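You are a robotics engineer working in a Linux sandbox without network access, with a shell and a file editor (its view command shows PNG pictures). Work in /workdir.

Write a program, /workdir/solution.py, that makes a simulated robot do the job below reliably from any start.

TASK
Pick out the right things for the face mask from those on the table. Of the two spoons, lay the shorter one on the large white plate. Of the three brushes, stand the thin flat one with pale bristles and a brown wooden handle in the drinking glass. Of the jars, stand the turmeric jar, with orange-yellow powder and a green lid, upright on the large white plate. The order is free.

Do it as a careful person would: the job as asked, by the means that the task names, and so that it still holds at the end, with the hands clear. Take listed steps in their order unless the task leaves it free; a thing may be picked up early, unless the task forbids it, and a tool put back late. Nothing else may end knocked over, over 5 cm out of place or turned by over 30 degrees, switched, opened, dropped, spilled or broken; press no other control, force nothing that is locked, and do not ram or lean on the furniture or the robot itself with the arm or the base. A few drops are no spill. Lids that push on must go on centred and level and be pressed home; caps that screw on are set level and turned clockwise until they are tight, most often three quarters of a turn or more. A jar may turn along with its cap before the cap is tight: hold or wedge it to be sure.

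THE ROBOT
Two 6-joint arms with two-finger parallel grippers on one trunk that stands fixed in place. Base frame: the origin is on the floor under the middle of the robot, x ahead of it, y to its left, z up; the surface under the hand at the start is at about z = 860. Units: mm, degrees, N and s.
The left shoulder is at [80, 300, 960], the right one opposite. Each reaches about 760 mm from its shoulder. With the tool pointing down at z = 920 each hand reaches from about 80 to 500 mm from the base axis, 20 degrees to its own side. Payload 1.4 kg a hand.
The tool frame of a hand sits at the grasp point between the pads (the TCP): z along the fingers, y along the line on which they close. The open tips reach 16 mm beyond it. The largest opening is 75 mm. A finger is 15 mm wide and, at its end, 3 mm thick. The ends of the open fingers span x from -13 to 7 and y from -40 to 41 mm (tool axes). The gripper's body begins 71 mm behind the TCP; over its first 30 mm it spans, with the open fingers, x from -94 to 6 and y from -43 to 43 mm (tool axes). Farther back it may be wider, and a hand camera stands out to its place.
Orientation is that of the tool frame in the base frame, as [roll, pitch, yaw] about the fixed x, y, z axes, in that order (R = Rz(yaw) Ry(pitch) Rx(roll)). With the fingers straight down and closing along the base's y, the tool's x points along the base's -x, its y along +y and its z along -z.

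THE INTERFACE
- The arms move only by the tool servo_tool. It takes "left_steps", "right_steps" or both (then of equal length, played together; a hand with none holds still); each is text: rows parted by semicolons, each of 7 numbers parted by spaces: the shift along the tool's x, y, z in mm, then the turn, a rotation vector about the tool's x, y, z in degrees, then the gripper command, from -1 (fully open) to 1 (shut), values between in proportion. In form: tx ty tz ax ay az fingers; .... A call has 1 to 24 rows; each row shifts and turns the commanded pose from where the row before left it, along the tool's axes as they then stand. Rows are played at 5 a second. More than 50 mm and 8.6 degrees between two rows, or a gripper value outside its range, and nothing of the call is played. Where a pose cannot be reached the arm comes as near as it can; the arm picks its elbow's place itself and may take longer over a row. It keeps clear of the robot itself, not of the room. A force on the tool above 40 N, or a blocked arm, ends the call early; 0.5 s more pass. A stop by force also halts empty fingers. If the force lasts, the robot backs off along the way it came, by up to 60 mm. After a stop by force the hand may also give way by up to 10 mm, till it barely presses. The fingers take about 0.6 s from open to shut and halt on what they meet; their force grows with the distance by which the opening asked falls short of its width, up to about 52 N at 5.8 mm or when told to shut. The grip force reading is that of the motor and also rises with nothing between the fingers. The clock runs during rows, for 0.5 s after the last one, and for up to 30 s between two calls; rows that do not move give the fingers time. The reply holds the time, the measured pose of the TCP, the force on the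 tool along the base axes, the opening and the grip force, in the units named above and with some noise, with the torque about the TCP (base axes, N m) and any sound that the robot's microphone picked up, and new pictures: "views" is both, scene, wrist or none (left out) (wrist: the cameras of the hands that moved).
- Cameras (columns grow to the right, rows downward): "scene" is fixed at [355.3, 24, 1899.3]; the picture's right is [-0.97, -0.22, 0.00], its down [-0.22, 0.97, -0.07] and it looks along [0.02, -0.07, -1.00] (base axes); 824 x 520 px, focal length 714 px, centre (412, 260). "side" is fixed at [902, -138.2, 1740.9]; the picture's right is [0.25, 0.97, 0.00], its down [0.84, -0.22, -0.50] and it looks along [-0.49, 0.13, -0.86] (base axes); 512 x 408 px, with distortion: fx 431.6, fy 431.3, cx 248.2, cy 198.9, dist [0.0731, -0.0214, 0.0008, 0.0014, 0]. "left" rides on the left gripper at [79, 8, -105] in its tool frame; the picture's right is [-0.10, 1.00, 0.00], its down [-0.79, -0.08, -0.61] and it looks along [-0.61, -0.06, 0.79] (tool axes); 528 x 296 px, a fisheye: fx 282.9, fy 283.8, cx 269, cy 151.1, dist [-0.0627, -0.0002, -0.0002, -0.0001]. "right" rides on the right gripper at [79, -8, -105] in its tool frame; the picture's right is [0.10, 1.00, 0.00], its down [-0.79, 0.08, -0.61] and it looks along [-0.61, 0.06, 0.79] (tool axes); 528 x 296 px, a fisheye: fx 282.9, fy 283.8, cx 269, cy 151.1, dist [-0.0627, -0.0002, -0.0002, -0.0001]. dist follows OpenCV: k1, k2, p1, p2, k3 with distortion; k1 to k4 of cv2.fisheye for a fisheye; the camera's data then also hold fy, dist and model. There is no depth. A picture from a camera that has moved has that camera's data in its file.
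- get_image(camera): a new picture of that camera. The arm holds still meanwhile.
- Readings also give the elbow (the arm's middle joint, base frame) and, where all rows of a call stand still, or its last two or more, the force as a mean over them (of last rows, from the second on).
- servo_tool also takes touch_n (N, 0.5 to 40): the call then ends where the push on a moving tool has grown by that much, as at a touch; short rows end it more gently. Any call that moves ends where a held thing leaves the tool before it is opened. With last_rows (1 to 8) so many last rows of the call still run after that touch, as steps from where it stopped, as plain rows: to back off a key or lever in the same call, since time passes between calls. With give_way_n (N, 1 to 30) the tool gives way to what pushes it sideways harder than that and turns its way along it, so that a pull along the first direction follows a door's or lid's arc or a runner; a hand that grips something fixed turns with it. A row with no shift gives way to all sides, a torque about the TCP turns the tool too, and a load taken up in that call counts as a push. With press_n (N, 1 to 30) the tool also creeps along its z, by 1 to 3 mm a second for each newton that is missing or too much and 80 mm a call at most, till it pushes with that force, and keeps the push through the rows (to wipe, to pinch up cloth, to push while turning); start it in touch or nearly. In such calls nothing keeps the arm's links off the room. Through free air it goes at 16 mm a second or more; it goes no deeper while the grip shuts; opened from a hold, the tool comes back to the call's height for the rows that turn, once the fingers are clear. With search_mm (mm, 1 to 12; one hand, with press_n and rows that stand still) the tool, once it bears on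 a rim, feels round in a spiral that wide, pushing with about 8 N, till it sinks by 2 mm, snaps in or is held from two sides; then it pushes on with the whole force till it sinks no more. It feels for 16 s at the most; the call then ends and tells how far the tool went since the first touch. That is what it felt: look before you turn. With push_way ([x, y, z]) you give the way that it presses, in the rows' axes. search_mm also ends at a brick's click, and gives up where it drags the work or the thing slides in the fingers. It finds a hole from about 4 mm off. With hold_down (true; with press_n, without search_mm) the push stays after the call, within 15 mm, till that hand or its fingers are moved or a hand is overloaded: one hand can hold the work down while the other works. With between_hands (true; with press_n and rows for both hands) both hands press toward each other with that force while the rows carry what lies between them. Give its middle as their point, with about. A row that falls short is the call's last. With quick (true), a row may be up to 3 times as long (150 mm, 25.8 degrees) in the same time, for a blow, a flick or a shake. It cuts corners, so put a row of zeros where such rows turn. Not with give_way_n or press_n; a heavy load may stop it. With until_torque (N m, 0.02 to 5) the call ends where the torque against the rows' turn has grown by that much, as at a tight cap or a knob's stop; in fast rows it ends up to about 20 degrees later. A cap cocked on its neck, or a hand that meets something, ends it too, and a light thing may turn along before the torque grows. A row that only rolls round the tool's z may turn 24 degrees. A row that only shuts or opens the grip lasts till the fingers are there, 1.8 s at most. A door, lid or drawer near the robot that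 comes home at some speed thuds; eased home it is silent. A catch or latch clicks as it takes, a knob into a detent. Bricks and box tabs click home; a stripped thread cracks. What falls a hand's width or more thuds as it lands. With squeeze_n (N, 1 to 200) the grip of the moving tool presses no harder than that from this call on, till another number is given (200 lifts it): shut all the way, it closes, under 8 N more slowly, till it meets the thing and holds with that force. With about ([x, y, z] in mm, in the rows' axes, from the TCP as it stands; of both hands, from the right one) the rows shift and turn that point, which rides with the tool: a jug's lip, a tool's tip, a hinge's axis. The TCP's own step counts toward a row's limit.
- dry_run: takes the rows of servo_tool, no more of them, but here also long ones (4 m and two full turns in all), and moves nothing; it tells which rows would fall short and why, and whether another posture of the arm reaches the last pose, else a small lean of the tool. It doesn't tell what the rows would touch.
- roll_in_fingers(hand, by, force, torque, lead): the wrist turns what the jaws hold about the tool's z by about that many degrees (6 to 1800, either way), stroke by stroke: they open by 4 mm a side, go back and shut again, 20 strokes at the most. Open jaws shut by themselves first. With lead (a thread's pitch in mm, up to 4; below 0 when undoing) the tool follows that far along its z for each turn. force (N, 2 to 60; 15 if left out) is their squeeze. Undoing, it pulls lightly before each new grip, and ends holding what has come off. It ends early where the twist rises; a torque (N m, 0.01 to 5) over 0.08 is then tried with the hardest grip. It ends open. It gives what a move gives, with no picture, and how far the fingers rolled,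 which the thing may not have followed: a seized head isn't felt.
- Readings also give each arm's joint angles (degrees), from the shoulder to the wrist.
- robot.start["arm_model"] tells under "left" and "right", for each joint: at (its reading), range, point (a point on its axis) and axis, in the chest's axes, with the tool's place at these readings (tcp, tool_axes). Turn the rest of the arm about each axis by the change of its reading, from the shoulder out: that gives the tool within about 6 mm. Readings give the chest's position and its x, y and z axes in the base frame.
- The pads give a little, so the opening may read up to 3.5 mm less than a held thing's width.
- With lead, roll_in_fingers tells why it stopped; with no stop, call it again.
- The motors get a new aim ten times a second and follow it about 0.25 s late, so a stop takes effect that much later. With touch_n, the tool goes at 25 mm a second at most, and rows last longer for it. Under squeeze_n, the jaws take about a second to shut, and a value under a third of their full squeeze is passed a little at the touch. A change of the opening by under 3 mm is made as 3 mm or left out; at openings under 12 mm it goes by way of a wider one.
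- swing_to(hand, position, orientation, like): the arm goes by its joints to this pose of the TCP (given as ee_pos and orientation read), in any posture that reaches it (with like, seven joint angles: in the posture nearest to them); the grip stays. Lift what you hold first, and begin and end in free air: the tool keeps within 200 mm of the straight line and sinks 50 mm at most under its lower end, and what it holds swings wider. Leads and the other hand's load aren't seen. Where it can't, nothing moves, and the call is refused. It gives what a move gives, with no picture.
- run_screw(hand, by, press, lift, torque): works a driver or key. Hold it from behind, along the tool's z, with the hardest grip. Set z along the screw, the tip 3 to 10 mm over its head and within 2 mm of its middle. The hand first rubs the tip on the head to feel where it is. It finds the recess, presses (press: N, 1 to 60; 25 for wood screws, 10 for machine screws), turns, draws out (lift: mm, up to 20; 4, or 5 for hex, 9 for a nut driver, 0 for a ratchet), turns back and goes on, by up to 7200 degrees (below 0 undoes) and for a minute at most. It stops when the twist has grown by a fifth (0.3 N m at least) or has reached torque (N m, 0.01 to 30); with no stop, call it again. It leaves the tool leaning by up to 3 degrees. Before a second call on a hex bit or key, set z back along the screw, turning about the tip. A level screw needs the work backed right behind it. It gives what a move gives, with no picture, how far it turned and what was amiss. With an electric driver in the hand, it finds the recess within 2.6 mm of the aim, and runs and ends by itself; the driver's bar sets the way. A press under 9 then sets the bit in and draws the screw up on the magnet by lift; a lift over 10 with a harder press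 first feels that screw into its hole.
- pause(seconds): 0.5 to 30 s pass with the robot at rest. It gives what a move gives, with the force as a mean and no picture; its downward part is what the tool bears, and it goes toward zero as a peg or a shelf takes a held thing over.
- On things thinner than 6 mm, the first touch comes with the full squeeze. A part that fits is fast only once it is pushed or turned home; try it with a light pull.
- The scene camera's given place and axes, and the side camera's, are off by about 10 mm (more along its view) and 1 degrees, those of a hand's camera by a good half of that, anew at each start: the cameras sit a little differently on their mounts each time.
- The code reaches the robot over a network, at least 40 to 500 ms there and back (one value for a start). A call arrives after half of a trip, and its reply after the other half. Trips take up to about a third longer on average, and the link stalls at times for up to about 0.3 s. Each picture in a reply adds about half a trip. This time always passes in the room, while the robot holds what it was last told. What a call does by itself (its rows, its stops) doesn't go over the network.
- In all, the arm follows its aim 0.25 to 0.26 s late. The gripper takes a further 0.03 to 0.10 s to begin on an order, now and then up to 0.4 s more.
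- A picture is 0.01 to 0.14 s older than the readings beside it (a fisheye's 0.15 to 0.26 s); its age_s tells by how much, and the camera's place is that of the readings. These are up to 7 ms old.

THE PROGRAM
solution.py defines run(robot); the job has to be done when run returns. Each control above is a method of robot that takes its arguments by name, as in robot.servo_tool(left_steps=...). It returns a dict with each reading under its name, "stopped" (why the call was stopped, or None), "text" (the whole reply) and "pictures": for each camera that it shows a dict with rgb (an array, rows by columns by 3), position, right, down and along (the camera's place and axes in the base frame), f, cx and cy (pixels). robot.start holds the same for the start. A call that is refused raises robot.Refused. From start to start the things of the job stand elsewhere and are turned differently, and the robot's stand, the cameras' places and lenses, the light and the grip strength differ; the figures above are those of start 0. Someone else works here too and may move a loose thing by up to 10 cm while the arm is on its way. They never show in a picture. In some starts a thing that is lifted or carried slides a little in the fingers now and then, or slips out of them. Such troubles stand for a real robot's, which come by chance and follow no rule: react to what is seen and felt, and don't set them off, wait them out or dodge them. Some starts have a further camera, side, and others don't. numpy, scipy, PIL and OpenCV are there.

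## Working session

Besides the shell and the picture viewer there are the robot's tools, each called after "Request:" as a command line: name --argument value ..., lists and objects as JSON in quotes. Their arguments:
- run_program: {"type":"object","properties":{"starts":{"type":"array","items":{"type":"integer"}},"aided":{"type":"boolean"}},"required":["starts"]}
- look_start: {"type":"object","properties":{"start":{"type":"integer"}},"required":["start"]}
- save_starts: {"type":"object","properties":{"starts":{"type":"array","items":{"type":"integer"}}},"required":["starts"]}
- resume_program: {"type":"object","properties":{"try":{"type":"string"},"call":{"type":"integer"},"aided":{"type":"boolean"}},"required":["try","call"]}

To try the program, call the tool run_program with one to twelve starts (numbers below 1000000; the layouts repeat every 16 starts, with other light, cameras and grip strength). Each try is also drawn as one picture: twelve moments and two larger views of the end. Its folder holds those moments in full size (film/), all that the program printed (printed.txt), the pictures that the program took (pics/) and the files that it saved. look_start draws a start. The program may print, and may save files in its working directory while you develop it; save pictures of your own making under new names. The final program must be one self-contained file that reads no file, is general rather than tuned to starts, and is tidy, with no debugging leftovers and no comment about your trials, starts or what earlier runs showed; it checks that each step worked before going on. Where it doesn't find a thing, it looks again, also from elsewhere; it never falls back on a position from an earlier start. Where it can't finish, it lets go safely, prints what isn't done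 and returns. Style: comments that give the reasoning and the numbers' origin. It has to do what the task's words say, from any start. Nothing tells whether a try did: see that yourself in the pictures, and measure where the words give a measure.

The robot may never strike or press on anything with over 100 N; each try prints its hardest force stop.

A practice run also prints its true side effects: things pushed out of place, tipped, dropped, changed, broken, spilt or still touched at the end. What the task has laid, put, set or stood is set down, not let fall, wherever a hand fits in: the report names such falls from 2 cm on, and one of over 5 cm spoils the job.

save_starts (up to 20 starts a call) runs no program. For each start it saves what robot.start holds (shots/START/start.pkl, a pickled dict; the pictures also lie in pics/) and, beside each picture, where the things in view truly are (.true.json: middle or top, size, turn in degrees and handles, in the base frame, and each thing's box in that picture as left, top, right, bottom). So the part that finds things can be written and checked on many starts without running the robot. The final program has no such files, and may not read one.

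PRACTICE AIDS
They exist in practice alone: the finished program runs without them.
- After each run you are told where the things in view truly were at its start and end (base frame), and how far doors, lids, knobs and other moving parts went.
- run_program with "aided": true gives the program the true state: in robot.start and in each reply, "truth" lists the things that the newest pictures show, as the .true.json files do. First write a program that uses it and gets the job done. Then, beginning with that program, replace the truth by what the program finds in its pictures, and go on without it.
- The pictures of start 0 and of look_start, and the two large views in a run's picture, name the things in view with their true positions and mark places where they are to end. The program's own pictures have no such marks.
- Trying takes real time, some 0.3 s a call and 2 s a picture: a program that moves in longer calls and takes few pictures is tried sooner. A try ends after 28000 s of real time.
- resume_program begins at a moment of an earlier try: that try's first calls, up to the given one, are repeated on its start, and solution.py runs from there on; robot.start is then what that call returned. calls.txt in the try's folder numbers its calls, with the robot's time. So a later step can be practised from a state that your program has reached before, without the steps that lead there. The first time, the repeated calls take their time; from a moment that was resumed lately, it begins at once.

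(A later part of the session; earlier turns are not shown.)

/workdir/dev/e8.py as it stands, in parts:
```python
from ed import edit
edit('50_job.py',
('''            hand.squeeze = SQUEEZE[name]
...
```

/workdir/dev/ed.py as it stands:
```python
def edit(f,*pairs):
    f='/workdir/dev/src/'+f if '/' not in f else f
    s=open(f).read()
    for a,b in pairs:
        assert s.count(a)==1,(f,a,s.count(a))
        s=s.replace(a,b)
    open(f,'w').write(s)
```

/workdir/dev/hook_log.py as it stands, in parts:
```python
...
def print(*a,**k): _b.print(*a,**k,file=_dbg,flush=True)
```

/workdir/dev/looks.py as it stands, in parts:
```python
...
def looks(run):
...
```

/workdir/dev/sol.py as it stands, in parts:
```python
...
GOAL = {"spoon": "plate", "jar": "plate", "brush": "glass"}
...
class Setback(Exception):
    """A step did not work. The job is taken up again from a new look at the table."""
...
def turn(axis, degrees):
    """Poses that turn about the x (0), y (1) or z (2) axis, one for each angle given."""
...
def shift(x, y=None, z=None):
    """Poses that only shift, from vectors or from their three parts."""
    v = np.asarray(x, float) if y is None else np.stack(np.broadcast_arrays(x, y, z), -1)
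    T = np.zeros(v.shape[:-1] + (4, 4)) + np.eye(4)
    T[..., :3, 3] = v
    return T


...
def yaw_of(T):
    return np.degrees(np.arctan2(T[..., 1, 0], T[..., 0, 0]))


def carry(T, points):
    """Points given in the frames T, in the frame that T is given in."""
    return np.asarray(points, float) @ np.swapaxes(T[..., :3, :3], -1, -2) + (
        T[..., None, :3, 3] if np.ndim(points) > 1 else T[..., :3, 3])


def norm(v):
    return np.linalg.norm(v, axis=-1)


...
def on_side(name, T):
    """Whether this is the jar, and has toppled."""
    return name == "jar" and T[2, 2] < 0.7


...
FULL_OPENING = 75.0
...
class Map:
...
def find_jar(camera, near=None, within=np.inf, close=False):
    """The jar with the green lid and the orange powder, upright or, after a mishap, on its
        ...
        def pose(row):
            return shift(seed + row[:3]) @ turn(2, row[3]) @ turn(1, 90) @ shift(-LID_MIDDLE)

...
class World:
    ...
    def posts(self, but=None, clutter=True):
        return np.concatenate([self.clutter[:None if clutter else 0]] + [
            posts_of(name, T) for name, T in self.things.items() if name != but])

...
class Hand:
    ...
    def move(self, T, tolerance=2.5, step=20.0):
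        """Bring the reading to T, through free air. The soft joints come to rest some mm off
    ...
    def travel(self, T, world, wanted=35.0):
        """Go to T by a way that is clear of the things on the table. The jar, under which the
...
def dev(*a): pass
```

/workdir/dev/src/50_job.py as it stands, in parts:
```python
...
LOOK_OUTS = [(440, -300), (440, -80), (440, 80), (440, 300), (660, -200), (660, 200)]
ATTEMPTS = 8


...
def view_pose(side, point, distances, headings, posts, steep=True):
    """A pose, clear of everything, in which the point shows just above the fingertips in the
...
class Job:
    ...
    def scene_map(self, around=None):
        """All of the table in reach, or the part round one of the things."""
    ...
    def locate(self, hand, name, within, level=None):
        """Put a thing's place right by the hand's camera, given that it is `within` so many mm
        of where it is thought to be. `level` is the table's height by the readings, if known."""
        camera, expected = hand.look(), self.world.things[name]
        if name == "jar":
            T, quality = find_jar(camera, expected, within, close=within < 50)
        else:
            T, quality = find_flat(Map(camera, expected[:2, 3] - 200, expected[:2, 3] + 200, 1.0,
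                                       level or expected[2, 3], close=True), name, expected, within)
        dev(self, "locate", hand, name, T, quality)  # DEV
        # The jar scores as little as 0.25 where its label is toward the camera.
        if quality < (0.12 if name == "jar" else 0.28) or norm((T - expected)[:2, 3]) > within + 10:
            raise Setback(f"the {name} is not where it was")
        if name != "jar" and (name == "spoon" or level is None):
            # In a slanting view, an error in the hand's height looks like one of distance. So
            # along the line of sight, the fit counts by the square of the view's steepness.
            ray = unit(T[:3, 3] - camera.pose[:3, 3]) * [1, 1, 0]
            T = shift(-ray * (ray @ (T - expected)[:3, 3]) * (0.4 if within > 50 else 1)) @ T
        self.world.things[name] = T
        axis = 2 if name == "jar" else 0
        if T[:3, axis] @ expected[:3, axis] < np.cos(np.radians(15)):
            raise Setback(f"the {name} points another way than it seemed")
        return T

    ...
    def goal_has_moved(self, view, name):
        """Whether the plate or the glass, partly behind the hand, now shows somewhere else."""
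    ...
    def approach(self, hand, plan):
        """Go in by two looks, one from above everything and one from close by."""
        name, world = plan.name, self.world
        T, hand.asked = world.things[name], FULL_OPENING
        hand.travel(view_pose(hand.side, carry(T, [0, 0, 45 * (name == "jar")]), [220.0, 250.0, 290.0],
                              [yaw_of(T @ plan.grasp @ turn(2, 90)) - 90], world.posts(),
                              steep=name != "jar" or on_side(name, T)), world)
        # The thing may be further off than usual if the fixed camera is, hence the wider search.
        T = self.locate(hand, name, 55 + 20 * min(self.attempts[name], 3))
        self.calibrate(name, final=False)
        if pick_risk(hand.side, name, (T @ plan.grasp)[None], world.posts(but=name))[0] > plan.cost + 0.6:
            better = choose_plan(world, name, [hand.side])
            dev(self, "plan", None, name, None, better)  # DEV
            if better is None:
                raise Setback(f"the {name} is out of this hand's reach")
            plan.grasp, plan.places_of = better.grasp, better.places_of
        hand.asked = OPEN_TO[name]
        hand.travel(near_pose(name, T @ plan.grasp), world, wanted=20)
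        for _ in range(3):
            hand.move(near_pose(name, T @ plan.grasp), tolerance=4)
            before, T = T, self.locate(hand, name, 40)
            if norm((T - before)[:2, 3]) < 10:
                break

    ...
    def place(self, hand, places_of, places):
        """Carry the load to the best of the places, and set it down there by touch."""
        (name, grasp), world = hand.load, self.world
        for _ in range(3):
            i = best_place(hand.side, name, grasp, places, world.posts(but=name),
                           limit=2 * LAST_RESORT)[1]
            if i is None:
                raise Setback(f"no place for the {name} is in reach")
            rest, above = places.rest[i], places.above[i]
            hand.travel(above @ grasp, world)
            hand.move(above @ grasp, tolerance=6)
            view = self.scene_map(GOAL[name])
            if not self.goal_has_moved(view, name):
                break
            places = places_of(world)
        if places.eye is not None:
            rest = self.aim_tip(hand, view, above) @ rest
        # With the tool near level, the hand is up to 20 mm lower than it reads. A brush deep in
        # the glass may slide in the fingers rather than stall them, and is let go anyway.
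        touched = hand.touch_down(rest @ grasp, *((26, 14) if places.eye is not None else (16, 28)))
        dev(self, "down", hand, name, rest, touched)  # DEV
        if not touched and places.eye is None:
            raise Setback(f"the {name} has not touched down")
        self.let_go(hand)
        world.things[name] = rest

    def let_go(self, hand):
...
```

```bash
cd /workdir; cat dev/src/30_plan.py dev/src/40_hand.py
```

```text
# --------------------------------------------------------------------------------- planning
# Where the fingers take each flat thing, along its x: the spoon on the handle by its centre of
# mass, the brush at the head end of the wood, which is above the rim once it is in the glass.
GRIP_AT = {"spoon": 3.0, "brush": 10.0}
OTHER_GRIPS = {"spoon": [-50.0, -24.0], "brush": [-60.0, -40.0, -15.0, 36.0]}
OPEN_TO = {"spoon": 38.0, "brush": 32.0, "jar": FULL_OPENING}
HELD_AT = {"spoon": 6.0, "brush": 9.0, "jar": 2 * JAR_RADIUS}
# A thing is lifted, and brought in, so high that it clears the plate's rim (16 mm over its
# floor) if the arm sags by a centimetre, and a little nearer the robot, which eases the reach.
HOVER = shift(-12, 0, 34)
# The highest risk that is taken where nothing better is to be had: a margin 7 mm short, which
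# at worst makes a finger brush a neighbour, or the hand stop a little before its aim.
LAST_RESORT = 2.5


def risk(*margins):
    """What thin margins (mm) cost: 1 at none, a third of it for each 9 mm more, and much
    more where one is used up. A plan is sound below 1."""
    return sum(np.exp(-np.clip(m, -40, 200) / 8) for m in margins)


def grasps_of(name, anywhere=False, toppled=False):
    """Tool poses in the thing's frame, with a small cost for the less sure ones. The tool
    leans in the plane between the fingers, which is what lets it reach the plate and the
    glass. A flat thing far out may also be taken with a slight cant, or, if it is only to be
    brought nearer, anywhere along its handle."""
    if toppled:
        # From above; beside the plate 6 mm short of its axis, which keeps the fingertips over
        # the rim. To stand it up, the hand leans toward the lid, with the camera away from it.
        spin, lean, flip, depth = grid(
            np.arange(-30, 31, 10.0), np.arange(30, 140 if anywhere else 64, 8.0),
            [0.0, 180.0] if anywhere else [0.0], [3.0, -6.0])
        return (shift(0, 0, 50) @ turn(2, spin) @ turn(1, -lean) @ DOWN @ turn(2, flip)
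                @ shift(0, 0, depth),
                0.15 * (spin / 30) ** 2 + 0.1 * ((lean - 90) / 50) ** 2 + 0.25 * (depth < 0))
    if name == "jar":
        # At 48 mm the pads lie on the straight wall, above the centre of mass; holding
        # higher gives the camera room to lean further.
        height, yaw, lean = grid([48.0, 56.0], np.arange(0, 360, 10.0), np.arange(10, 64, 4.0))
        return (shift(0, 0, height) @ turn(2, yaw) @ turn(1, -lean) @ DOWN,
                0.004 * (height - 48) + 0.02 * ((lean - 38) / 20) ** 2)
    at, yaw, lean, cant = grid(OTHER_GRIPS[name] * anywhere + [GRIP_AT[name]], [0.0, 180.0],
                               np.arange(-15, 56 if anywhere else 46, 5.0),
                               [-16.0, -8.0, 0.0, 8.0, 16.0] if anywhere else [0.0])
    # Leaning, the pads meet the handle 5 mm above the table, a little behind their tips.
    return (shift(at, 0, 0) @ turn(2, yaw) @ shift(5 * np.tan(np.radians(lean)), 0, 0)
            @ turn(0, cant) @ turn(1, -lean) @ DOWN @ shift(-FINGERTIP),
            0.06 * (lean / 35) ** 2 + 0.3 * (cant / 16) ** 2 + 0.002 * np.abs(GRIP_AT[name] - at))


def near_pose(name, T):
    """Where the hand takes its close look before it goes in to the grasp T."""
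    return T @ shift(0, 0, -55) if name == "jar" else shift(-12, 0, 40) @ T


def pick_risk(side, name, T, posts):
    """The risk of the grasps T: reach and room on the way in, at the thing and lifted."""
    near, lifted = near_pose(name, T), HOVER @ T
    slack = np.minimum.reduce([slack_of(side, P) for P in (T, near, lifted)])
    total = risk(slack)
    if name == "jar":       # where it lies on its side, no finger may go under it
        total += risk(gap_to_table(T, hand_balls(FULL_OPENING)[:8]) + 5)
    ok = slack > -10
    if ok.any():
        total[ok] += risk(np.minimum.reduce(
            [hand_gap(P[ok], OPEN_TO[name], posts) for P in (T, (T + near) / 2, near)]))
    return total


def gap_to_spoon(points, spoon):
    """How far points on the plate are from spoons at the given poses."""
    local = carry(inv(spoon), points)
    handle = np.hypot(local[..., 0] - np.clip(local[..., 0], -65, 30), local[..., 1]) - 5
    return np.minimum(handle, np.hypot(local[..., 0] - np.clip(local[..., 0], 38, 55),
                                       local[..., 1]) - 15)


class Places:
    """Poses to set a thing down in, the poses from which it is lowered to them, their cost."""

    def __init__(self, rest, above, cost, eye=None):
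        self.eye = eye          # the place of a camera that is to see the brush's tip
        keep = cost < 1
        self.rest, self.above, self.cost = rest[keep], above[keep], cost[keep]


def spots_on_plate(world, step):
    x, y = grid(*[np.arange(-64, 65, step)] * 2)
    inside = np.hypot(x, y) < 65
    return world.things["plate"][:3, 3] + np.column_stack([x, y, 0 * x + PLATE_FLOOR])[inside]


def jar_places(world):
    spots = spots_on_plate(world, 8.0)
    cost = risk(PLATE_FLAT - JAR_RADIUS + 4 - norm((spots - world.things["plate"][:3, 3])[:, :2]))
    if world.on_plate("spoon"):
        cost += risk(gap_to_spoon(spots, world.things["spoon"]) - JAR_RADIUS)
    i, yaw = grid(np.arange(len(spots)), np.arange(0, 360, 10.0))
    rest = shift(spots[i]) @ turn(2, yaw)
    return Places(rest, HOVER @ rest, cost[i])


def jar_spot_risks(world):
    """Spots on the plate, and for each the least risk of standing the jar there, by reach."""
    places = jar_places(world)
    grasps, costs = grasps_of("jar")
    same_yaw = np.abs(grasps[:, 1, 1] - 1) < 1e-6
    least = np.min([risk(slack_of(side, places.above @ G)) + cost
                    + risk(gap_to_table(G + shift(0, 0, TABLE) - np.eye(4), hand_balls(62)[8:]))
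                    for side in BASE for G, cost in
                    zip(grasps[same_yaw][8::3], costs[same_yaw][8::3])], 0) + places.cost
    spots, which = np.unique(places.rest[:, :3, 3], axis=0, return_inverse=True)
    risks = np.full(len(spots), np.inf)
    np.minimum.at(risks, which.ravel(), least)
    return spots, risks


def spoon_places(world):
    spots = spots_on_plate(world, 10.0)
    i, yaw = grid(np.arange(len(spots)), np.arange(0, 360, 12.0))
    flat = shift(spots[i]) @ turn(2, yaw)
    outline = carry(flat, SPOON_OUTLINE)
    # An end that comes to lie on the rim's slope is still on the plate, hence the 10 mm.
    cost = risk(PLATE_FLAT + 10 - norm(outline[..., :2] - world.things["plate"][:2, 3]).max(-1))
    if world.on_plate("jar"):
        cost += risk(gap_to_spoon(world.things["jar"][None, :3, 3], flat)[:, 0] - JAR_RADIUS)
    else:       # leave the jar a spot that can be reached
        spots, risks = jar_spot_risks(world)
        cost += np.minimum((risk(gap_to_spoon(spots, flat) - JAR_RADIUS) + risks).min(-1), 0.8)
    # Rolled a little about its handle, the spoon settles by a few mm when let go.
    i, roll = grid(np.flatnonzero(cost < 0.8), np.arange(-45, 46, 15.0))
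    rest = flat[i] @ shift(0, 0, 7 + np.abs(roll) / 10) @ turn(0, roll) @ shift(0, 0, -7)
    return Places(rest, HOVER @ rest, cost[i] + 0.12 * (roll / 45) ** 2)


def brush_places(world):
    """Handle down. The tip goes in through the middle of the rim, and ends as far to one side
    as the shaft then is to the other, so that both keep off the wall."""
    heading, lean, spin = grid(np.arange(0, 360, 15.0), np.arange(6, 31, 4.0),
                               np.arange(0, 360, 12.0))
    run = (GLASS_RIM - GLASS_FLOOR) * np.tan(np.radians(lean))
    glass = shift(world.things["glass"][:3, 3]) @ turn(2, heading)
    stood = turn(1, lean - 90) @ turn(0, spin) @ shift(-BRUSH_TIP)
    # It is to topple away from the fingers or sideways, not into the hand: cost by spin.
    return Places(glass @ shift(-run / 2, 0, GLASS_FLOOR) @ stood,
                  glass @ shift(0, 0, GLASS_RIM + 22) @ stood,
                  0.5 * risk(31 - run / 2) + 0.03 * (1 - np.cos(np.radians(spin)))
                  + 0.02 * ((lean - 20) / 10) ** 2, world.eye)


def tip_in_view(brush, grasp, eye):
    """By how much the line of sight to the brush's tip clears the hand that holds it."""
    balls = hand_balls(HELD_AT["brush"])
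    tip = carry(inv(grasp), BRUSH_TIP)
    ray = unit(carry(inv(brush @ grasp), eye) - tip)
    return (norm(np.cross(balls[:, :3] - tip, ray[:, None])) - balls[:, 3]).min(-1)


GOAL_PLACES = {"spoon": spoon_places, "jar": jar_places, "brush": brush_places}


def best_place(side, name, grasp, places, posts, limit=LAST_RESORT):
    """The least risky of the places for a thing held with this grasp: (risk, index)."""
    if not len(places.cost):
        return np.inf, None
    total = places.cost + risk(slack_of(side, places.above @ grasp))
    if places.eye is not None:
        total[total < limit] += 0.3 * ramp(
            tip_in_view(places.above[total < limit], grasp, places.eye), 12, -4)
    best = (np.inf, None)
    # Room only adds to the risk, so it is looked at from the most promising place on.
    for batch in np.array_split(np.argsort(total), 1 + len(total) // 150):
        if total[batch[0]] >= min(best[0], limit):
            break
        rest, above = places.rest[batch] @ grasp, places.above[batch] @ grasp
        opening = min(HELD_AT[name] + 22, FULL_OPENING)
        whole = total[batch] + risk(slack_of(side, rest), np.minimum(
            hand_gap(rest, opening, posts), hand_gap(above, opening, posts)) + 4)
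        if whole.min() < min(best[0], limit):
            best = (whole.min(), batch[whole.argmin()])
    return best


class Plan:
    """Which hand takes a thing how (grasp: the tool in the thing's frame), and where to."""

    def __init__(self, cost, name, side, grasp, places_of):
        self.cost, self.name, self.side, self.grasp = cost, name, side, grasp
        self.places_of = places_of


def direct_plan(world, name, sides):
    """The best single carry that takes the thing to its goal, or None."""
    T, posts, places = world.things[name], world.posts(but=name), GOAL_PLACES[name](world)
    grasps, costs = grasps_of(name, toppled=on_side(name, T))
    best = None
    for side in sides:
        picks, placed = costs + pick_risk(side, name, T @ grasps, posts), {}
        for i in np.argsort(picks):
            limit = best.cost if best else LAST_RESORT
            if picks[i] >= limit:
                break
            # The jar is round: grasps that differ only in heading have the same places.
            key = tuple(grasps[i, 2].round(3)) if name == "jar" else i
            if key not in placed:
                placed[key] = best_place(side, name, grasps[i], places, posts, limit)[0]
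            if picks[i] + placed[key] < limit:
                best = Plan(picks[i] + placed[key], name, side, grasps[i], GOAL_PLACES[name])
    return best


def staging_places(world, name):
    """Free places on the table from which one more carry takes the thing to its goal."""
    posts, goals = world.posts(but=name), GOAL_PLACES[name](world)
    toppled = on_side(name, world.things[name])
    x, y, yaw = grid(np.arange(330, 620, 25.0), np.arange(-480, 481, 30.0),
                     np.arange(0, 360, 360.0 if name == "jar" and not toppled else 15.0))
    rest = shift(x, y, TABLE) @ turn(2, yaw) @ (ON_SIDE if toppled else np.eye(4))
    free = world.room(carry(rest, BALLS[name][:, :3])).min(-1)
    rest, free = rest[free > 25], free[free > 25]
    if not len(rest):
        return Places(rest, rest, free)
    # The brush may roll a little, and a short carry is a safe one.
    cost = (risk(free - 15, gap_to_posts(rest, BALLS[name], posts) - 10)
            + norm((rest - world.things[name])[:, :2, 3]) / 4000)
    rest, cost = rest[cost < 0.5], cost[cost < 0.5]
    onward = np.full(len(rest), np.inf)
    for side in BASE:
        placed = {}
        for i, (grasp, grasp_cost) in enumerate(zip(*grasps_of(name, toppled=toppled))):
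            key = tuple(grasp[2].round(3)) if name == "jar" else i
            if key not in placed:
                placed[key] = grasp_cost + best_place(side, name, grasp, goals, posts, 1.0)[0]
            if placed[key] < 1 and len(rest):
                onward = np.minimum(onward, placed[key] + pick_risk(side, name, rest @ grasp, posts))
    return Places(rest, HOVER @ rest, cost + onward)


def staged_plan(world, name, sides):
    """The best carry to a place on the table that suits the hand better, or None. The wrist
    rolls only 118 degrees each way, so a brush that points the wrong way is turned first."""
    T, posts, places = world.things[name], world.posts(but=name), staging_places(world, name)
    grasps, costs = grasps_of(name, anywhere=True, toppled=on_side(name, T))
    best = None
    for side in sides:
        picks = costs + pick_risk(side, name, T @ grasps, posts)
        for i in np.argsort(picks)[:12]:
            limit = best.cost if best else LAST_RESORT
            if picks[i] < limit:
                cost = picks[i] + best_place(side, name, grasps[i], places, posts, limit)[0]
                if cost < limit:
                    best = Plan(cost, name, side, grasps[i], lambda w: staging_places(w, name))
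    return best


def choose_plan(world, name, sides=tuple(BASE)):
    """A second grasp has risks of its own, so it has to be better by a fair amount."""
    plan = direct_plan(world, name, sides)
    if plan is None or plan.cost > 0.45:
        staged = staged_plan(world, name, sides)
        if staged and (plan is None or staged.cost + 0.3 < plan.cost):
            return staged
    return plan


def find_route(side, start, end, opening, world, load=None, wanted=35.0):
    """Joint angles, from pose to pose, of a way that keeps the hand and its load (name, grasp)
    clear: straight in the joints, or through two points beside or above that line. A load is
    kept low and over the table, so that a slip does no harm."""
    def room(T, posts):
        gap = np.minimum(hand_gap(T, opening, posts), gap_to_table(T, hand_balls(opening)) + 10)
        if not load:
            return gap
        thing, balls = T @ inv(load[1]), BALLS[load[0]]
        return np.minimum.reduce([gap, gap_to_posts(thing, balls, posts) + 8,
                                  gap_to_table(thing, balls) + 10])

    ends = inverse(side, np.array([start, end]))[0]
    outs, ups = np.arange(-150, 91, 30.0), [0.0, 15, 35, 70, 110, 150]
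    first, second, up, early = grid(outs, outs, ups, [0.2, 0.4])
    keep = np.abs(first - second) <= 60
    share = np.column_stack([early, 1 - early])[keep, :, None]
    line = forward(side, ends[0] + share * (ends[1] - ends[0]))
    line[..., 2, 3] = start[2, 3] + share[..., 0] * (end - start)[2, 3] + up[keep, None]
    radial = unit((line[..., :3, 3] - BASE[side]) * [1, 1, 0])
    vias, slack = inverse(side, shift(np.column_stack([first, second])[keep, :, None] * radial) @ line)
    straight = ends[0] + np.array([1 / 3, 2 / 3])[:, None] * (ends[1] - ends[0])
    knots = np.array([[ends[0], *via, ends[1]] for via in [straight, *vias[slack.min(-1) > 0]]])
    share = np.linspace(0, 1, 13)[1:, None]
    T = forward(side, np.concatenate([knots[:, :1]] + [
        knots[:, k, None] + share * (knots[:, k + 1, None] - knots[:, k, None])
        for k in range(3)], 1))
    steps = norm(np.diff(T[..., :3, 3], axis=1))
    cost = steps.sum(-1) / 2500
    if load:
        thing = (T @ inv(load[1]))[:, 1:]
        harm = (gap_to_table(thing, BALLS[load[0]]) / 150
                + 0.3 * risk(world.table_under(thing[..., :3, 3]) - 20))
        cost += (harm * steps).sum(-1) / (steps.sum(-1) + 1)
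    # The jar's height is put right as it goes, so it needs 12 mm less room below than beside it.
    posts = world.posts(but=load and load[0])
    gap = room(T, posts - [0, 0, 0, 0, 12 if load and load[0] == "jar" else 0])
    # The ends are given; only what is tighter than they are tells against a way.
    travelled = np.concatenate([0 * steps[:, :1], np.cumsum(steps, -1)], -1)
    fair = np.minimum.reduce([gap[:, :1] + 0.15 * travelled, np.full_like(gap, wanted),
                              gap[:, -1:] + 0.15 * (travelled[:, -1:] - travelled)])
    best = (cost + np.expm1(np.maximum(fair - gap, 0).max(-1) / 12) / 4).argmin()
    gap = room(T[best], posts)
    if gap.min() < min(0, gap[0], gap[-1]) - 2:
        raise Setback("no clear way for the arm")
    return knots[best]
# ------------------------------------------------------------------------------- the hands
SAG = 42.0      # the most that the hand rests below its aim: at full stretch, lifting the jar


class Dropped(Setback):
    """What the hand held has left the fingers."""


class Slid(Setback):
    """The jar has slid down in the fingers, which now hold it by the lid."""


class Hand:
    """One arm. `aim` is the commanded pose, `pose` the one that the motors read."""

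    def __init__(self, robot, side):
        self.robot, self.side = robot, side
        self.read(robot.start)
        self.aim = self.pose.copy()
        self.asked = self.opening
        self.squeeze = 200.0
        self.load = None        # (name, grasp) of what it holds
        self.gripped_at = 0.0   # the opening when it took hold
        camera = Camera(robot.start["pictures"][side])
        self.camera_to_tool = inv(camera.pose) @ self.pose
        self.looks = [(camera, self.pose, self.opening)]

    def read(self, reply):
        self.pose = shift(reply[self.side + "_ee_pos"])
        self.pose[:3, :3] = Rotation.from_euler(
            "xyz", reply[self.side + "_orientation"], degrees=True).as_matrix()
        self.opening = reply[self.side + "_opening"]
        self.grip_force = reply[self.side + "_gripper_force"]

    def look(self):
        """A picture from the hand's camera, with its place put right and the fingers hidden."""
        picture = self.robot.get_image(camera=self.side)["pictures"][self.side]
        camera = Camera(picture)
        tool = camera.pose @ self.camera_to_tool
        self.looks = self.looks[-4:] + [(Camera(picture), tool, self.opening)]
        camera.pose = shift(tool[:3, :3] @ fit_mount(self.looks)) @ camera.pose
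        fingers = camera.silhouette([carry(tool, body) for body in finger_bodies(self.opening)])
        camera.shown *= 1 - cv2.dilate(fingers, disc(4))
        return camera

    def play(self, poses):
        """Command the poses one after the other, a row each."""
        poses = list(poses)
        while poses:
            rows, before, lead = [], self.aim, (self.aim - self.pose)[:3, 3]
            grip = np.clip(1 - 2 * self.asked / FULL_OPENING, -1, 1)
            while poses and len(rows) < 24:
                step = inv(self.aim) @ poses[0]
                move, rotation = step[:3, 3], rotation_of(step)
                parts = max(1.0, norm(move) / 45, norm(rotation) / 8)   # a row's limits
                if parts == 1:
                    poses.pop(0)
                row = np.round([*move / parts, *rotation / parts, grip], 3)
                rows.append(" ".join(f"{v:.3f}" for v in row))
                self.aim = self.aim @ shift(row[:3]) @ twist(row[3:6])
            try:
                reply = self.robot.servo_tool(**{self.side + "_steps": "; ".join(rows)},
                                              squeeze_n=self.squeeze)
            except self.robot.Refused as refusal:
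                self.aim = before
                raise Setback(f"a move was refused: {refusal}")
            self.read(reply)
            # A stop puts the command on the reading, and a row that falls short moves it too.
            if reply["stopped"]:
                self.aim = self.pose.copy()
                raise (Dropped if "left the tool" in reply["stopped"] else Setback)(reply["stopped"])
            if any("out of reach" in key for key in reply):
                self.aim = shift(lead) @ self.pose
        if self.load:
            self.check_load()

    def check_load(self):
        name, grasp = self.load
        if self.grip_force < 3:         # the grip has gone slack: keep still till it is back
            self.read(self.robot.pause(seconds=1.5))
        if not self.holds(name):
            raise Dropped(f"the {name} has slipped out")
        # The lid is 9 mm narrower than the jar.
        if name == "jar" and self.opening < min(self.gripped_at - 4, 2 * LID_RADIUS + 3):
            self.gripped_at = self.opening
            self.load = (name, shift(0, 0, LID_MIDDLE[2] + 2 - grasp[2, 3]) @ grasp)
            raise Slid("the jar has slid down in the fingers")

    def holds(self, name):
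        """Anything from the thing's thinnest part, less the pads' give, to its widest."""
        low, high = {"spoon": (0.7, 33.0), "brush": (1.5, 24.0), "jar": (42.0, 67.0)}[name]
        return low < self.opening < high

    def within_reach(self, T):
        for _ in range(20):
            if slack_of(self.side, T) > -3:
                break
            T = shift(2 * unit((BASE[self.side] - T[:3, 3]) * [1, 1, 0])) @ T
        return T

    def along(self, poses, step):
        """Play a finely divided way at up to `step` mm and 7 degrees a row, easing in and out
        so that the soft joints do not swing."""
        moves = inv(poses[:-1]) @ poses[1:]
        length = np.concatenate([[0], np.cumsum(np.maximum(
            norm(moves[:, :3, 3]) / step, norm(rotation_of(moves)) / 7))])
        speed = np.arange(1, 4 + int(length[-1]))
        speed = np.minimum(np.minimum(speed, speed[::-1]), 2.5)
        chosen = np.searchsorted(length, np.cumsum(speed) / speed.sum() * length[-1] - 1e-6)
        self.play(poses[chosen])

    def line(self, T, step=20.0):
        """Command a straight move."""
        T, share = self.within_reach(T), np.linspace(0, 1, 200)[:, None]
        poses = shift(self.aim[:3, 3] + share * (T - self.aim)[:3, 3])
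        poses[:, :3, :3] = self.aim[:3, :3] @ Rotation.from_rotvec(
            share * rotation_of(inv(self.aim) @ T), degrees=True).as_matrix()
        self.along(poses, step)

    def move(self, T, tolerance=2.5, step=20.0):
        """Bring the reading to T, through free air. The soft joints come to rest some mm off
        their aim, so the aim is led by what is still missing: upward, where a load pulls it
        down, by more than in other directions, where a lag may mean a touch."""
        T = self.within_reach(T)
        for attempt in range(4):
            missing = (T - self.pose)[:3, 3]
            if norm(missing) < tolerance and (attempt or norm(rotation_of(inv(T) @ self.pose)) < 3):
                break
            # After a long move friction lags the other way, so the old lead counts by half.
            lead = (self.aim - self.pose)[:3, 3] * (0.5 if norm(missing) > 15 else 1)
            self.line(shift(np.clip(lead, [-15, -15, -10], [15, 15, SAG])) @ T, step)

    def follow(self, way, step, sag):
        """Play a way that starts near the reading. The aim keeps above it by as much as it is
        now above the reading, up to `sag`, and fades over into that from where it is."""
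        poses = shift(0, 0, np.clip((self.aim - self.pose)[2, 3], 0, sag)) @ way
        fade = np.clip(1 - np.arange(len(poses)) / min(100, len(poses) - 1), 0, 1)[:, None]
        poses[:, :3, 3] += fade * (self.aim - poses[0])[:3, 3]
        poses[:, :3, :3] = poses[:, :3, :3] @ Rotation.from_rotvec(
            fade * rotation_of(inv(poses[0]) @ self.aim), degrees=True).as_matrix()
        self.along(poses, step)

    def travel(self, T, world, wanted=35.0):
        """Go to T by a way that is clear of the things on the table. The jar, under which the
        arm sags the most, goes in short stages: after each its height is put right, and a slip
        is noticed before the jar is dragged over."""
        knots = find_route(self.side, self.within_reach(self.pose), self.within_reach(T),
                           max(self.opening, self.asked), world, self.load, wanted)
        share = np.linspace(0, 1, 200)[:, None]
        way = forward(self.side, np.concatenate(
            [a + share * (b - a) for a, b in zip(knots, knots[1:])]))
        if not self.load or self.load[0] != "jar":
            return self.follow(way, 24.0 if self.load else 36.0, 12.0)
        length = np.concatenate([[0], np.cumsum(norm(np.diff(way[:, :3, 3], axis=0)))])
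        cuts = np.searchsorted(length, np.linspace(0, length[-1], 2 + int(length[-1] / 45))[1:-1])
        for stage in np.split(way, cuts):
            self.follow(stage, 20.0, SAG)

    def grip(self, opening, rows=4):
        self.asked = opening
        self.play([self.aim] * rows)

    def touch_down(self, T, early, late):
        """Go down toward T until the reading stalls, which is looked for from `early` mm above
        T to `late` mm below it. The force reading is mostly friction, but the arm yields about
        2 mm a newton, so a stall of 7 mm is both plain to see and gentle. Tells whether it
        met something."""
        if self.pose[2, 3] > T[2, 3] + early + 4:
            lead = np.clip((self.aim - self.pose)[:3, 3], [-6, -6, 0], [6, 6, 20]) / 2
            self.line(shift(lead + early * UP) @ T, step=10)
        heights = [self.pose[2, 3]]
        while heights[-1] > T[2, 3] - late and len(heights) < (early + late) / 3.5 + 9:
            drift = np.clip((T - self.pose)[:3, 3] * [0.6, 0.6, 0], -2.5, 2.5)
            step = shift(self.aim[:3, 3] + drift - 3.5 * UP - T[:3, 3]) @ T
            self.play([self.within_reach(step)] * 2)
            heights.append(self.pose[2, 3])
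            # While the aim is not yet well below the reading, it only takes up friction.
            if (len(heights) > 3 and heights[-3] - heights[-1] < 1.8
                    and self.aim[2, 3] < heights[-1] - 9):
                return True
        return False

    def ease(self, height=0.0):
        """Take the push off what the tool touches, so that the soft joints don't spring."""
        self.line(shift(0, 0, height) @ self.pose)
```

```bash
cd /workdir/dev; cat looks.py; cat build.py; cat hook_log.py
```

```text
"""looks.py RUN name a b : wrist looks with the fit drawn"""
import sys,pickle,numpy as np,cv2
from sol import *
from tagsheet import tile,label,save
def looks(run):
    start,log=pickle.load(open(f'/workdir/runs/{run}/log.pkl','rb'))
    class R: pass
    R.start=start
    hands={s:Hand(R,s) for s in BASE}
    last=None; out=[]; truth={}
    for n,k,r in log:
        if n=='tag':
            if k['tag']=='locate': out.append((k,last,dict(truth)))
            continue
        for t in r.get('truth',[]): truth[t['name']]=t
        if n in('servo_tool','pause'):
            for s in BASE:
                if s+'_ee_pos' in r: hands[s].read(r)
        if n=='get_image' and k['camera'] in BASE:
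            R.get_image=lambda camera,r=r: r
            last=hands[k['camera']].look()
    return out
def poly(im,cam,pts,col,closed=True,S=1):
    p=cam.project(pts); p=p[p[:,0]>-5e3]
    if len(p)>1: cv2.polylines(im,[(((p+0.5)*S-0.5)*16).astype(np.int32)],closed,col,1,cv2.LINE_AA,4)
def drawthing(im,cam,name,T,col,S=1):
    if T is None: return
    if name=='jar':
        for r,z in((LID_RADIUS,JAR_TOP),(LID_RADIUS,JAR_TOP-LID_HEIGHT),(26.7,4),(26.7,36)): poly(im,cam,carry(T,circle(r,z)),col,True,S)
    elif name=='spoon':
        poly(im,cam,carry(T,oval(23.5,14.5,7)),col,True,S); poly(im,cam,carry(T,[[-70,0,4],[23,0,9]]),col,False,S)
    else:
        poly(im,cam,carry(T,[[-80,-3,4],[27,-4,4],[50,-8,3],[80,-11,3],[80,11,3],[50,8,3],[27,4,4],[27,-4,4],[27,4,4],[-80,3,4]]),col,True,S)
if __name__=='__main__':
    run,name,a,b=sys.argv[1],sys.argv[2],int(sys.argv[3]),int(sys.argv[4])
    ims=[]
    for k,cam,tr in looks(run):
        if k['name']==name and a<=k['call']<=b:
            im=np.ascontiguousarray(cam.rgb.astype(np.uint8))
            drawthing(im,cam,name,k['world']['things'][name],(0,0,255)); drawthing(im,cam,name,k['T'],(255,0,0))
            ims.append(label(im,f"{k['call']} q{k['x']:.2f}"))
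    save(tile(ims,3,528))
"""build.py -> clean final; build.py lib -> only dev/sol.py; build.py log [hooks] -> dev build"""
import sys,glob,os
d=os.path.dirname(os.path.abspath(__file__))
s='\n\n'.join(open(f).read().rstrip()+'\n' for f in sorted(glob.glob(d+'/src/*.py')))
open(d+'/sol.py','w').write(s+'\ndef dev(*a): pass\n')
if 'lib' not in sys.argv:
    if len(sys.argv)==1: s=''.join(l for l in s.splitlines(True) if '# DEV' not in l)
    for h in sys.argv[1:]: s+='\n\n'+open(f'{d}/hook_{h}.py').read()
    open(d+'/../solution.py','w').write(s)
# ---- development hook: log every call
import pickle as _pickle, traceback as _tb
class _Rec:
    def __init__(s,robot): s._r=robot; s.start=robot.start; s.Refused=robot.Refused; s.log=[]; s.truth={}; s._t(robot.start)
    def _t(s,r):
        for t in r.get('truth',[]):
            if 'centre' in t: s.truth[t['name'] if t['name'] not in('lid','makeup brush') else (t['name'],t['centre'][0]>680)]=t
    def __getattr__(s,n):
        def f(**k):
            r=getattr(s._r,n)(**k); s._t(r); s.log.append((n,k,{a:b for a,b in r.items() if a!='text' or r['stopped']}))
            if 'heard' in r['text'] or 'sound' in r['text']: print('   [call',len(s.log),[l for l in r['text'].split('\n') if 'heard' in l or 'sound' in l],']')
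            return r
        return f
_run0=run
def run(robot):
    rec=_Rec(robot); global REC; REC=rec; np.set_printoptions(suppress=True,precision=1)
    try: _run0(rec)
    finally: _pickle.dump((robot.start,rec.log),open('log.pkl','wb'))
_dbg=open('dbg.txt','w')
import builtins as _b
def print(*a,**k): _b.print(*a,**k,file=_dbg,flush=True)
```

```bash
cd /workdir/dev; python3 build.py lib; cat > jarnull.py <<'E'
"""jarnull.py glob : far looks at the jar: score where it is, and with the expected place 130 mm off"""
from looks import *
import glob,os
tr_=[];nul=[]
for pat in sys.argv[1:]:
  for d in sorted(glob.glob('/workdir/runs/'+pat)):
    run=os.path.basename(d)
    for k,cam,tr in looks(run):
        if k['name']!='jar': continue
        E=k['world']['things']['jar']
        if on_side('jar',E) or norm(cam.pose[:3,3]-carry(E,[0,0,45]))<205: continue
        T,q=find_jar(cam,E,55); tr_.append(q)
        ns=[]
        for a in range(0,360,60):
            T2,q2=find_jar(cam,shift(100*np.cos(np.radians(a)),100*np.sin(np.radians(a)),0)@E,55)
            if T2 is not None and T is not None and norm((T2-T)[:3,3])>15: ns.append(q2)
        nul+=ns
        print(run,k['call'],round(q,2),np.round(sorted(ns)[::-1][:3],2))
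print(np.round(sorted(tr_)[:10],2)); print(np.round(sorted(nul)[::-1][:15],2))
E
time python3 jarnull.py '020_*' '019_*' | tail -40
```

```text
020_start42 93 1.55 []
020_start42 115 1.56 []
020_start43 45 1.01 []
020_start44 44 0.83 []
020_start45 42 1.01 []
020_start46 45 1.8 []
020_start47 43 0.04 [-0.49]
020_start47 49 -0.01 [-0.5]
020_start47 55 0.09 [-0.49]
020_start47 61 0.12 [-0.47]
020_start48 45 1.71 []
020_start49 42 0.79 []
020_start50 41 0.86 []
020_start51 44 0.62 []
020_start52 47 0.86 []
020_start53 47 0.86 []
019_start20 70 0.85 []
019_start31 38 0.61 []
019_start32 43 1.7 []
019_start33 54 0.68 []
019_start34 39 1.12 []
019_start35 52 0.61 []
019_start36 48 0.82 []
019_start37 44 1.59 []
019_start38 46 0.9 []
019_start39 64 1.62 []
019_start40 55 1.45 []
019_start41 47 1.21 []
[-0.01  0.04  0.09  0.12  0.61  0.61  0.62  0.68  0.79  0.82]
[-0.47 -0.49 -0.49 -0.5 ]
real	3m7.013s
user	3m6.618s
sys	0m0.508s
```

```bash
cd /workdir/dev; cat moved.py | head -40; python3 moved.py '0[12]*' 2>&1 | cut -c1-190 | tail -40
```

```text
"""moved.py glob: jumps of true poses while not held"""
import sys,glob,pickle,numpy as np
for d in sorted(glob.glob('/workdir/runs/'+sys.argv[1])):
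    start,log=pickle.load(open(d+'/log.pkl','rb')); last={t['name']:t for t in start.get('truth',[]) if 'centre' in t}; held=set(); out=[]; c=0
    for n,k,r in log:
        if n=='tag':
            if k['tag']=='grip': held.add({'brush':'mask brush','spoon':'teaspoon','jar':'turmeric jar'}[k['name']])
            continue
        c+=1
        for t in r.get('truth',[]):
            if t['name'] in('mask brush','teaspoon','turmeric jar','tumbler','plate'):
                p=last.get(t['name'])
                if p and t['name'] not in held and np.linalg.norm(np.subtract(t['centre'],p['centre']))>2.5:
                    out.append(f"{t['name']} c{c} {p['centre'][:2]}->{t['centre'][:2]} {np.linalg.norm(np.subtract(t['centre'],p['centre'])):.0f}mm {t['yaw']-p['yaw']:.0f}deg")
                last[t['name']]=t
    print(d.split('/')[-1],'; '.join(out))
011_start0 mask brush c100 [340.0, -202.0]->[345.0, -202.0] 5mm -1deg
011_start1 teaspoon c20 [441.0, 211.0]->[440.0, 207.0] 4mm 3deg; turmeric jar c54 [450.0, 63.0]->[447.0, 62.0] 3mm 0deg; mask brush c98 [491.0, -67.0]->[491.0, -76.0] 9mm -1deg
011_start2 teaspoon c20 [435.0, 230.0]->[439.0, 230.0] 4mm -1deg; turmeric jar c42 [419.0, -41.0]->[421.0, -45.0] 4mm -8deg; turmeric jar c60 [421.0, -45.0]->[421.0, -48.0] 3mm -5deg; turmer
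012_start3 teaspoon c8 [473.0, 76.0]->[479.0, 151.0] 75mm -3deg; teaspoon c31 [479.0, 151.0]->[477.0, 148.0] 4mm 0deg; turmeric jar c59 [463.0, -180.0]->[460.0, -183.0] 4mm 1deg; mask brush 
012_start4 teaspoon c21 [418.0, 194.0]->[401.0, 192.0] 17mm 4deg; turmeric jar c52 [445.0, -41.0]->[443.0, -43.0] 3mm 0deg; mask brush c96 [458.0, -227.0]->[465.0, -222.0] 9mm 0deg
012_start5 teaspoon c20 [428.0, 289.0]->[435.0, 290.0] 7mm 4deg; turmeric jar c52 [374.0, -32.0]->[372.0, -35.0] 4mm 2deg; mask brush c109 [409.0, -109.0]->[409.0, -106.0] 3mm 1deg
012_start6 teaspoon c21 [449.0, 163.0]->[448.0, 159.0] 4mm 2deg; turmeric jar c51 [386.0, -248.0]->[389.0, -245.0] 4mm 0deg; mask brush c93 [383.0, -338.0]->[384.0, -332.0] 6mm 0deg
012_start7 mask brush c93 [612.0, -102.0]->[658.0, -160.0] 74mm -5deg
012_start8 teaspoon c21 [455.0, 251.0]->[449.0, 250.0] 6mm -2deg; turmeric jar c52 [482.0, 54.0]->[481.0, 51.0] 3mm 0deg
012_start9 
013_start10 teaspoon c20 [432.0, 97.0]->[428.0, 95.0] 4mm -4deg; mask brush c120 [459.0, -315.0]->[450.0, -306.0] 13mm 1deg
013_start11 teaspoon c21 [372.0, 249.0]->[362.0, 254.0] 11mm -2deg; mask brush c98 [393.0, -193.0]->[390.0, -191.0] 4mm 1deg
013_start12 teaspoon c14 [355.0, 235.0]->[417.0, 256.0] 65mm 7deg; turmeric jar c88 [416.0, -32.0]->[414.0, -34.0] 3mm 0deg; mask brush c132 [417.0, -284.0]->[419.0, -297.0] 13mm 0deg
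013_start13 mask brush c88 [419.0, -196.0]->[416.0, -190.0] 7mm -1deg; tumbler c156 [632.0, -211.0]->[636.0, -213.0] 4mm -3deg
013_start14 mask brush c95 [406.0, -195.0]->[413.0, -199.0] 8mm 2deg
013_start15 teaspoon c20 [479.0, 308.0]->[484.0, 307.0] 5mm 2deg
013_start16 teaspoon c21 [353.0, 154.0]->[351.0, 151.0] 4mm -2deg; mask brush c108 [340.0, -202.0]->[346.0, -202.0] 6mm -1deg
013_start17 teaspoon c20 [441.0, 211.0]->[440.0, 207.0] 4mm 2deg
013_start19 teaspoon c8 [473.0, 76.0]->[504.0, 28.0] 57mm -1deg; teaspoon c27 [504.0, 28.0]->[497.0, 31.0] 8mm -3deg; turmeric jar c82 [463.0, -180.0]->[460.0, -184.0] 5mm 1deg; mask brush c
013_start23 teaspoon c21 [416.0, 329.0]->[423.0, 332.0] 8mm -3deg
Traceback (most recent call last):
  File "/workdir/dev/moved.py", line 4, in <module>
    start,log=pickle.load(open(d+'/log.pkl','rb')); last={t['name']:t for t in start.get('truth',[]) if 'centre' in t}; held=set(); out=[]; c=0
                          ~~~~^^^^^^^^^^^^^^^^^^^
FileNotFoundError: [Errno 2] No such file or directory: '/workdir/runs/014_start10/log.pkl'
```

```bash
cd /workdir/dev; sed -i 's/^for d in sorted(glob.glob(.\/workdir\/runs\/.+sys.argv\[1\])):/import os\nfor d in sorted(glob.glob("\/workdir\/runs\/"+sys.argv[1])):\n    if not os.path.exists(d+"\/log.pkl"): continue/; s/>2.5:/>25:/; s/^    print(d.split/    if out: print(d.split/' moved.py; python3 moved.py '0[12]*' 2>&1 | cut -c1-190 | tail -30; cat ../runs/017_start22/dbg.txt | grep -v note | cut -c1-150 | head -24
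```

```text
012_start3 teaspoon c8 [473.0, 76.0]->[479.0, 151.0] 75mm -3deg
012_start7 mask brush c93 [612.0, -102.0]->[658.0, -160.0] 74mm -5deg
013_start12 teaspoon c14 [355.0, 235.0]->[417.0, 256.0] 65mm 7deg
013_start19 teaspoon c8 [473.0, 76.0]->[504.0, 28.0] 57mm -1deg
017_start20 teaspoon c8 [418.0, 194.0]->[430.0, 97.0] 98mm 1deg
017_start21 mask brush c109 [409.0, -109.0]->[445.0, -159.0] 62mm -8deg
017_start22 plate c24 [612.0, -13.0]->[563.0, 24.0] 61mm -1deg
017_start27 teaspoon c8 [372.0, 249.0]->[447.0, 241.0] 75mm -7deg
017_start7 teaspoon c8 [416.0, 329.0]->[452.0, 394.0] 74mm 8deg
019_start33 teaspoon c8 [441.0, 211.0]->[514.0, 237.0] 77mm 14deg
019_start35 teaspoon c8 [473.0, 76.0]->[450.0, 18.0] 62mm 7deg
019_start40 teaspoon c8 [455.0, 251.0]->[488.0, 331.0] 87mm -4deg
019_start41 mask brush c90 [449.0, -232.0]->[453.0, -164.0] 68mm 3deg
020_start42 teaspoon c8 [432.0, 97.0]->[445.0, 145.0] 50mm -5deg
  5 t11 survey p[616.   0.] g[ 430. -105.] j[ 390. -241.] s[451. 177.] b[ 388. -326.]
  5 t11 plan spoon left cost 0.23 lean 10 direct
  7 t16 locate spoon q0.98 [444.  164.3 860. ] y-12 d[ -6.9 -12.9   0. ] TRUE [449. 163. 867.] y-13 t0
  9 t18 locate spoon q0.95 [447.  163.6 860. ] y-13 d[ 2.8 -0.6  0. ] TRUE [449. 163. 867.] y-13 t0
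 20 t32 locate spoon q0.71 [451.  166.  859.8] y-15 d[ 5.   2.1 -0.2] TRUE [449. 163. 867.] y-13 t0
 20 t32 off spoon [-1.5 -3.2  0. ]
 20 t32 offset spoon [ -2. -11.  -0.]
 21 t37 grip spoon 5.2 F11.9 offset [ -2.  -10.7]
 24 t43 setback spoon stopped in row 4 (left hand): the held thing left the tool; the commanded pose is now the measured one at [486.4 124.3 930.5] op
 27 t49 survey p[564.  26.] g[ 428. -115.] j[ 388. -253.] s[430. 160.] b[ 386. -337.]
 27 t49 plan spoon left cost 0.17 lean 35 direct
 29 t54 locate spoon q0.96 [425.4 152.3 860. ] y-7 d[-4.7 -7.3  0. ] TRUE [431. 151. 867.] y-3 t18
 31 t58 locate spoon q0.84 [422.5 154.8 860. ] y-5 d[-3.3  2.6  0. ] TRUE [431. 151. 867.] y-3 t18
 43 t73 locate spoon q0.73 [438.2 155.3 858.5] y-6 d[13.3  0.9 -1.5] TRUE [431. 151. 867.] y-3 t18
 43 t73 off spoon [-0.7 -2.  -0. ]
 43 t73 offset spoon [ -5. -14.  -0.]
 44 t78 grip spoon 5.5 F8.3 offset [ -3.7 -12.2]
 49 t86 goal plate q0.64 [562.4  24.8 860. ] y0 d[ 0.2 -0.   0. ] TRUE [563.  24. 871.] y5 t0
 58 t98 down spoon True rest [568.2  60.8 866. ] y-12 miss [ 3.2 -1.3 -0.5] op 5.5 TRUE [572.  56. 873.] y-8 t18
 64 t110 survey p[562.  25.] g[ 427. -117.] j[ 386. -254.] sD[577.  57.] b[ 385. -339.]
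 64 t110 plan jar right cost 0.06 lean 46 direct
 66 t116 locate jar q0.91 [ 395.9 -244.3  868.3] y0 d[10.  10.1  8.3] TRUE [ 386. -248.  906.] y-7 t0
 68 t118 locate jar q0.64 [ 389.5 -240.3  868.3] y0 d[-6.4  4.1 -0. ] TRUE [ 386. -248.  906.] y-7 t0
 71 t123 locate jar q0.71 [ 385.8 -240.3  866.6] y0 d[-3.8 -0.1 -1.7] TRUE [ 386. -248.  906.] y-7 t0
```

```bash
cd /workdir/dev; cp -r src src_bak6; cat > /tmp/e1.py <<'E'
import sys; sys.path.insert(0,'/workdir/dev')
from ed import edit
edit('50_job.py',
("ATTEMPTS = 8\n","ATTEMPTS = 10\n"),
("""        # The jar scores as little as 0.25 where its label is toward the camera.
        if quality < (0.12 if name == "jar" else 0.28) or norm((T - expected)[:2, 3]) > within + 10:
""","""        # From afar, with glare on its lid and its label toward the camera, the jar scores as
        # little as 0; an empty place scores -0.5.
        least = 0.28 if name != "jar" else -0.2 if within > 50 else 0.12
        if quality < least or norm((T - expected)[:2, 3]) > within + 10:
"""),
("""        T, hand.asked = world.things[name], FULL_OPENING
        hand.travel(view_pose(hand.side, carry(T, [0, 0, 45 * (name == "jar")]), [220.0, 250.0, 290.0],
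                              [yaw_of(T @ plan.grasp @ turn(2, 90)) - 90], world.posts(),
                              steep=name != "jar" or on_side(name, T)), world)
""","""        T, hand.asked = world.things[name], FULL_OPENING
        # Every other time, the look is from one side, where the glare falls differently.
        headings = yaw_of(T @ plan.grasp @ turn(2, 90)) - 90 + np.array(
            [-25.0, 25.0] if self.attempts[name] % 2 else [0.0])
        hand.travel(view_pose(hand.side, carry(T, [0, 0, 45 * (name == "jar")]),
                              [220.0, 250.0, 290.0], headings, world.posts(),
                              steep=name != "jar" or on_side(name, T)), world)
"""),
("""        dev(self, "down", hand, name, rest, touched)  # DEV
        if not touched and places.eye is None:
""","""        dev(self, "down", hand, name, rest, touched)  # DEV
        if self.goal_has_moved(self.scene_map(GOAL[name]), name):
            hand.move(shift(0, 0, (above - rest)[2, 3]) @ hand.pose, tolerance=6, step=12)
            raise Setback(f"the {GOAL[name]} was moved")
        if not touched and places.eye is None:
"""))
E
python3 /tmp/e1.py; sed -n '/def place(/,/def recover/p' src/50_job.py
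```

```text
    def place(self, hand, places_of, places):
        """Carry the load to the best of the places, and set it down there by touch."""
        (name, grasp), world = hand.load, self.world
        for _ in range(3):
            i = best_place(hand.side, name, grasp, places, world.posts(but=name),
                           limit=2 * LAST_RESORT)[1]
            if i is None:
                raise Setback(f"no place for the {name} is in reach")
            rest, above = places.rest[i], places.above[i]
            hand.travel(above @ grasp, world)
            hand.move(above @ grasp, tolerance=6)
            view = self.scene_map(GOAL[name])
            if not self.goal_has_moved(view, name):
                break
            places = places_of(world)
        if places.eye is not None:
            rest = self.aim_tip(hand, view, above) @ rest
        # With the tool near level, the hand is up to 20 mm lower than it reads. A brush deep in
        # the glass may slide in the fingers rather than stall them, and is let go anyway.
        touched = hand.touch_down(rest @ grasp, *((26, 14) if places.eye is not None else (16, 28)))
        dev(self, "down", hand, name, rest, touched)  # DEV
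        if self.goal_has_moved(self.scene_map(GOAL[name]), name):
            hand.move(shift(0, 0, (above - rest)[2, 3]) @ hand.pose, tolerance=6, step=12)
            raise Setback(f"the {GOAL[name]} was moved")
        if not touched and places.eye is None:
            raise Setback(f"the {name} has not touched down")
        self.let_go(hand)
        world.things[name] = rest

    def let_go(self, hand):
        """Open a little, and draw the fingers off, up and back."""
        name, hand.load = hand.load[0], None
        hand.ease(1.0)
        hand.grip(min(max(HELD_AT[name], hand.opening) + 22, FULL_OPENING), 5)
        hand.line(shift(0, 0, 12) @ hand.aim, step=10)
        hand.line(shift(0, 0, 12) @ hand.aim @ shift(0, 0, -65), step=14)

    def transfer(self, plan):
        """One carry. If it can't be finished, the thing is put back where it was."""
        hand, name = self.hands[plan.side], plan.name
        places_of, places = plan.places_of, self.pick(hand, plan)
        origin = self.world.things[name]
        for attempt in range(4):
            try:
                self.lift(hand, origin)
                return self.place(hand, places_of, places)
            except Slid:
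                dev(self, "slid", hand, name, None, 0)  # DEV
                # By the lid it is held badly: where it can stand, it is set down and taken anew.
                foot = shift(*(hand.pose @ inv(hand.load[1]))[:2, 3], TABLE)
                if min(gap_to_posts(foot[None], BALLS[name], self.world.posts(but=name))[0],
                       self.world.table_under(foot[:3, 3]) - JAR_RADIUS) > 2:
                    raise
            except Setback as trouble:
                if isinstance(trouble, Dropped) or not hand.load or attempt == 3:
                    raise
                dev(self, "trouble", hand, name, None, trouble)  # DEV
                if attempt:
                    places = Places(origin[None], (HOVER @ origin)[None], np.zeros(1))
                    places_of = lambda world: places
        raise Setback(f"the {name} keeps sliding")

    def recover(self, hand):
```

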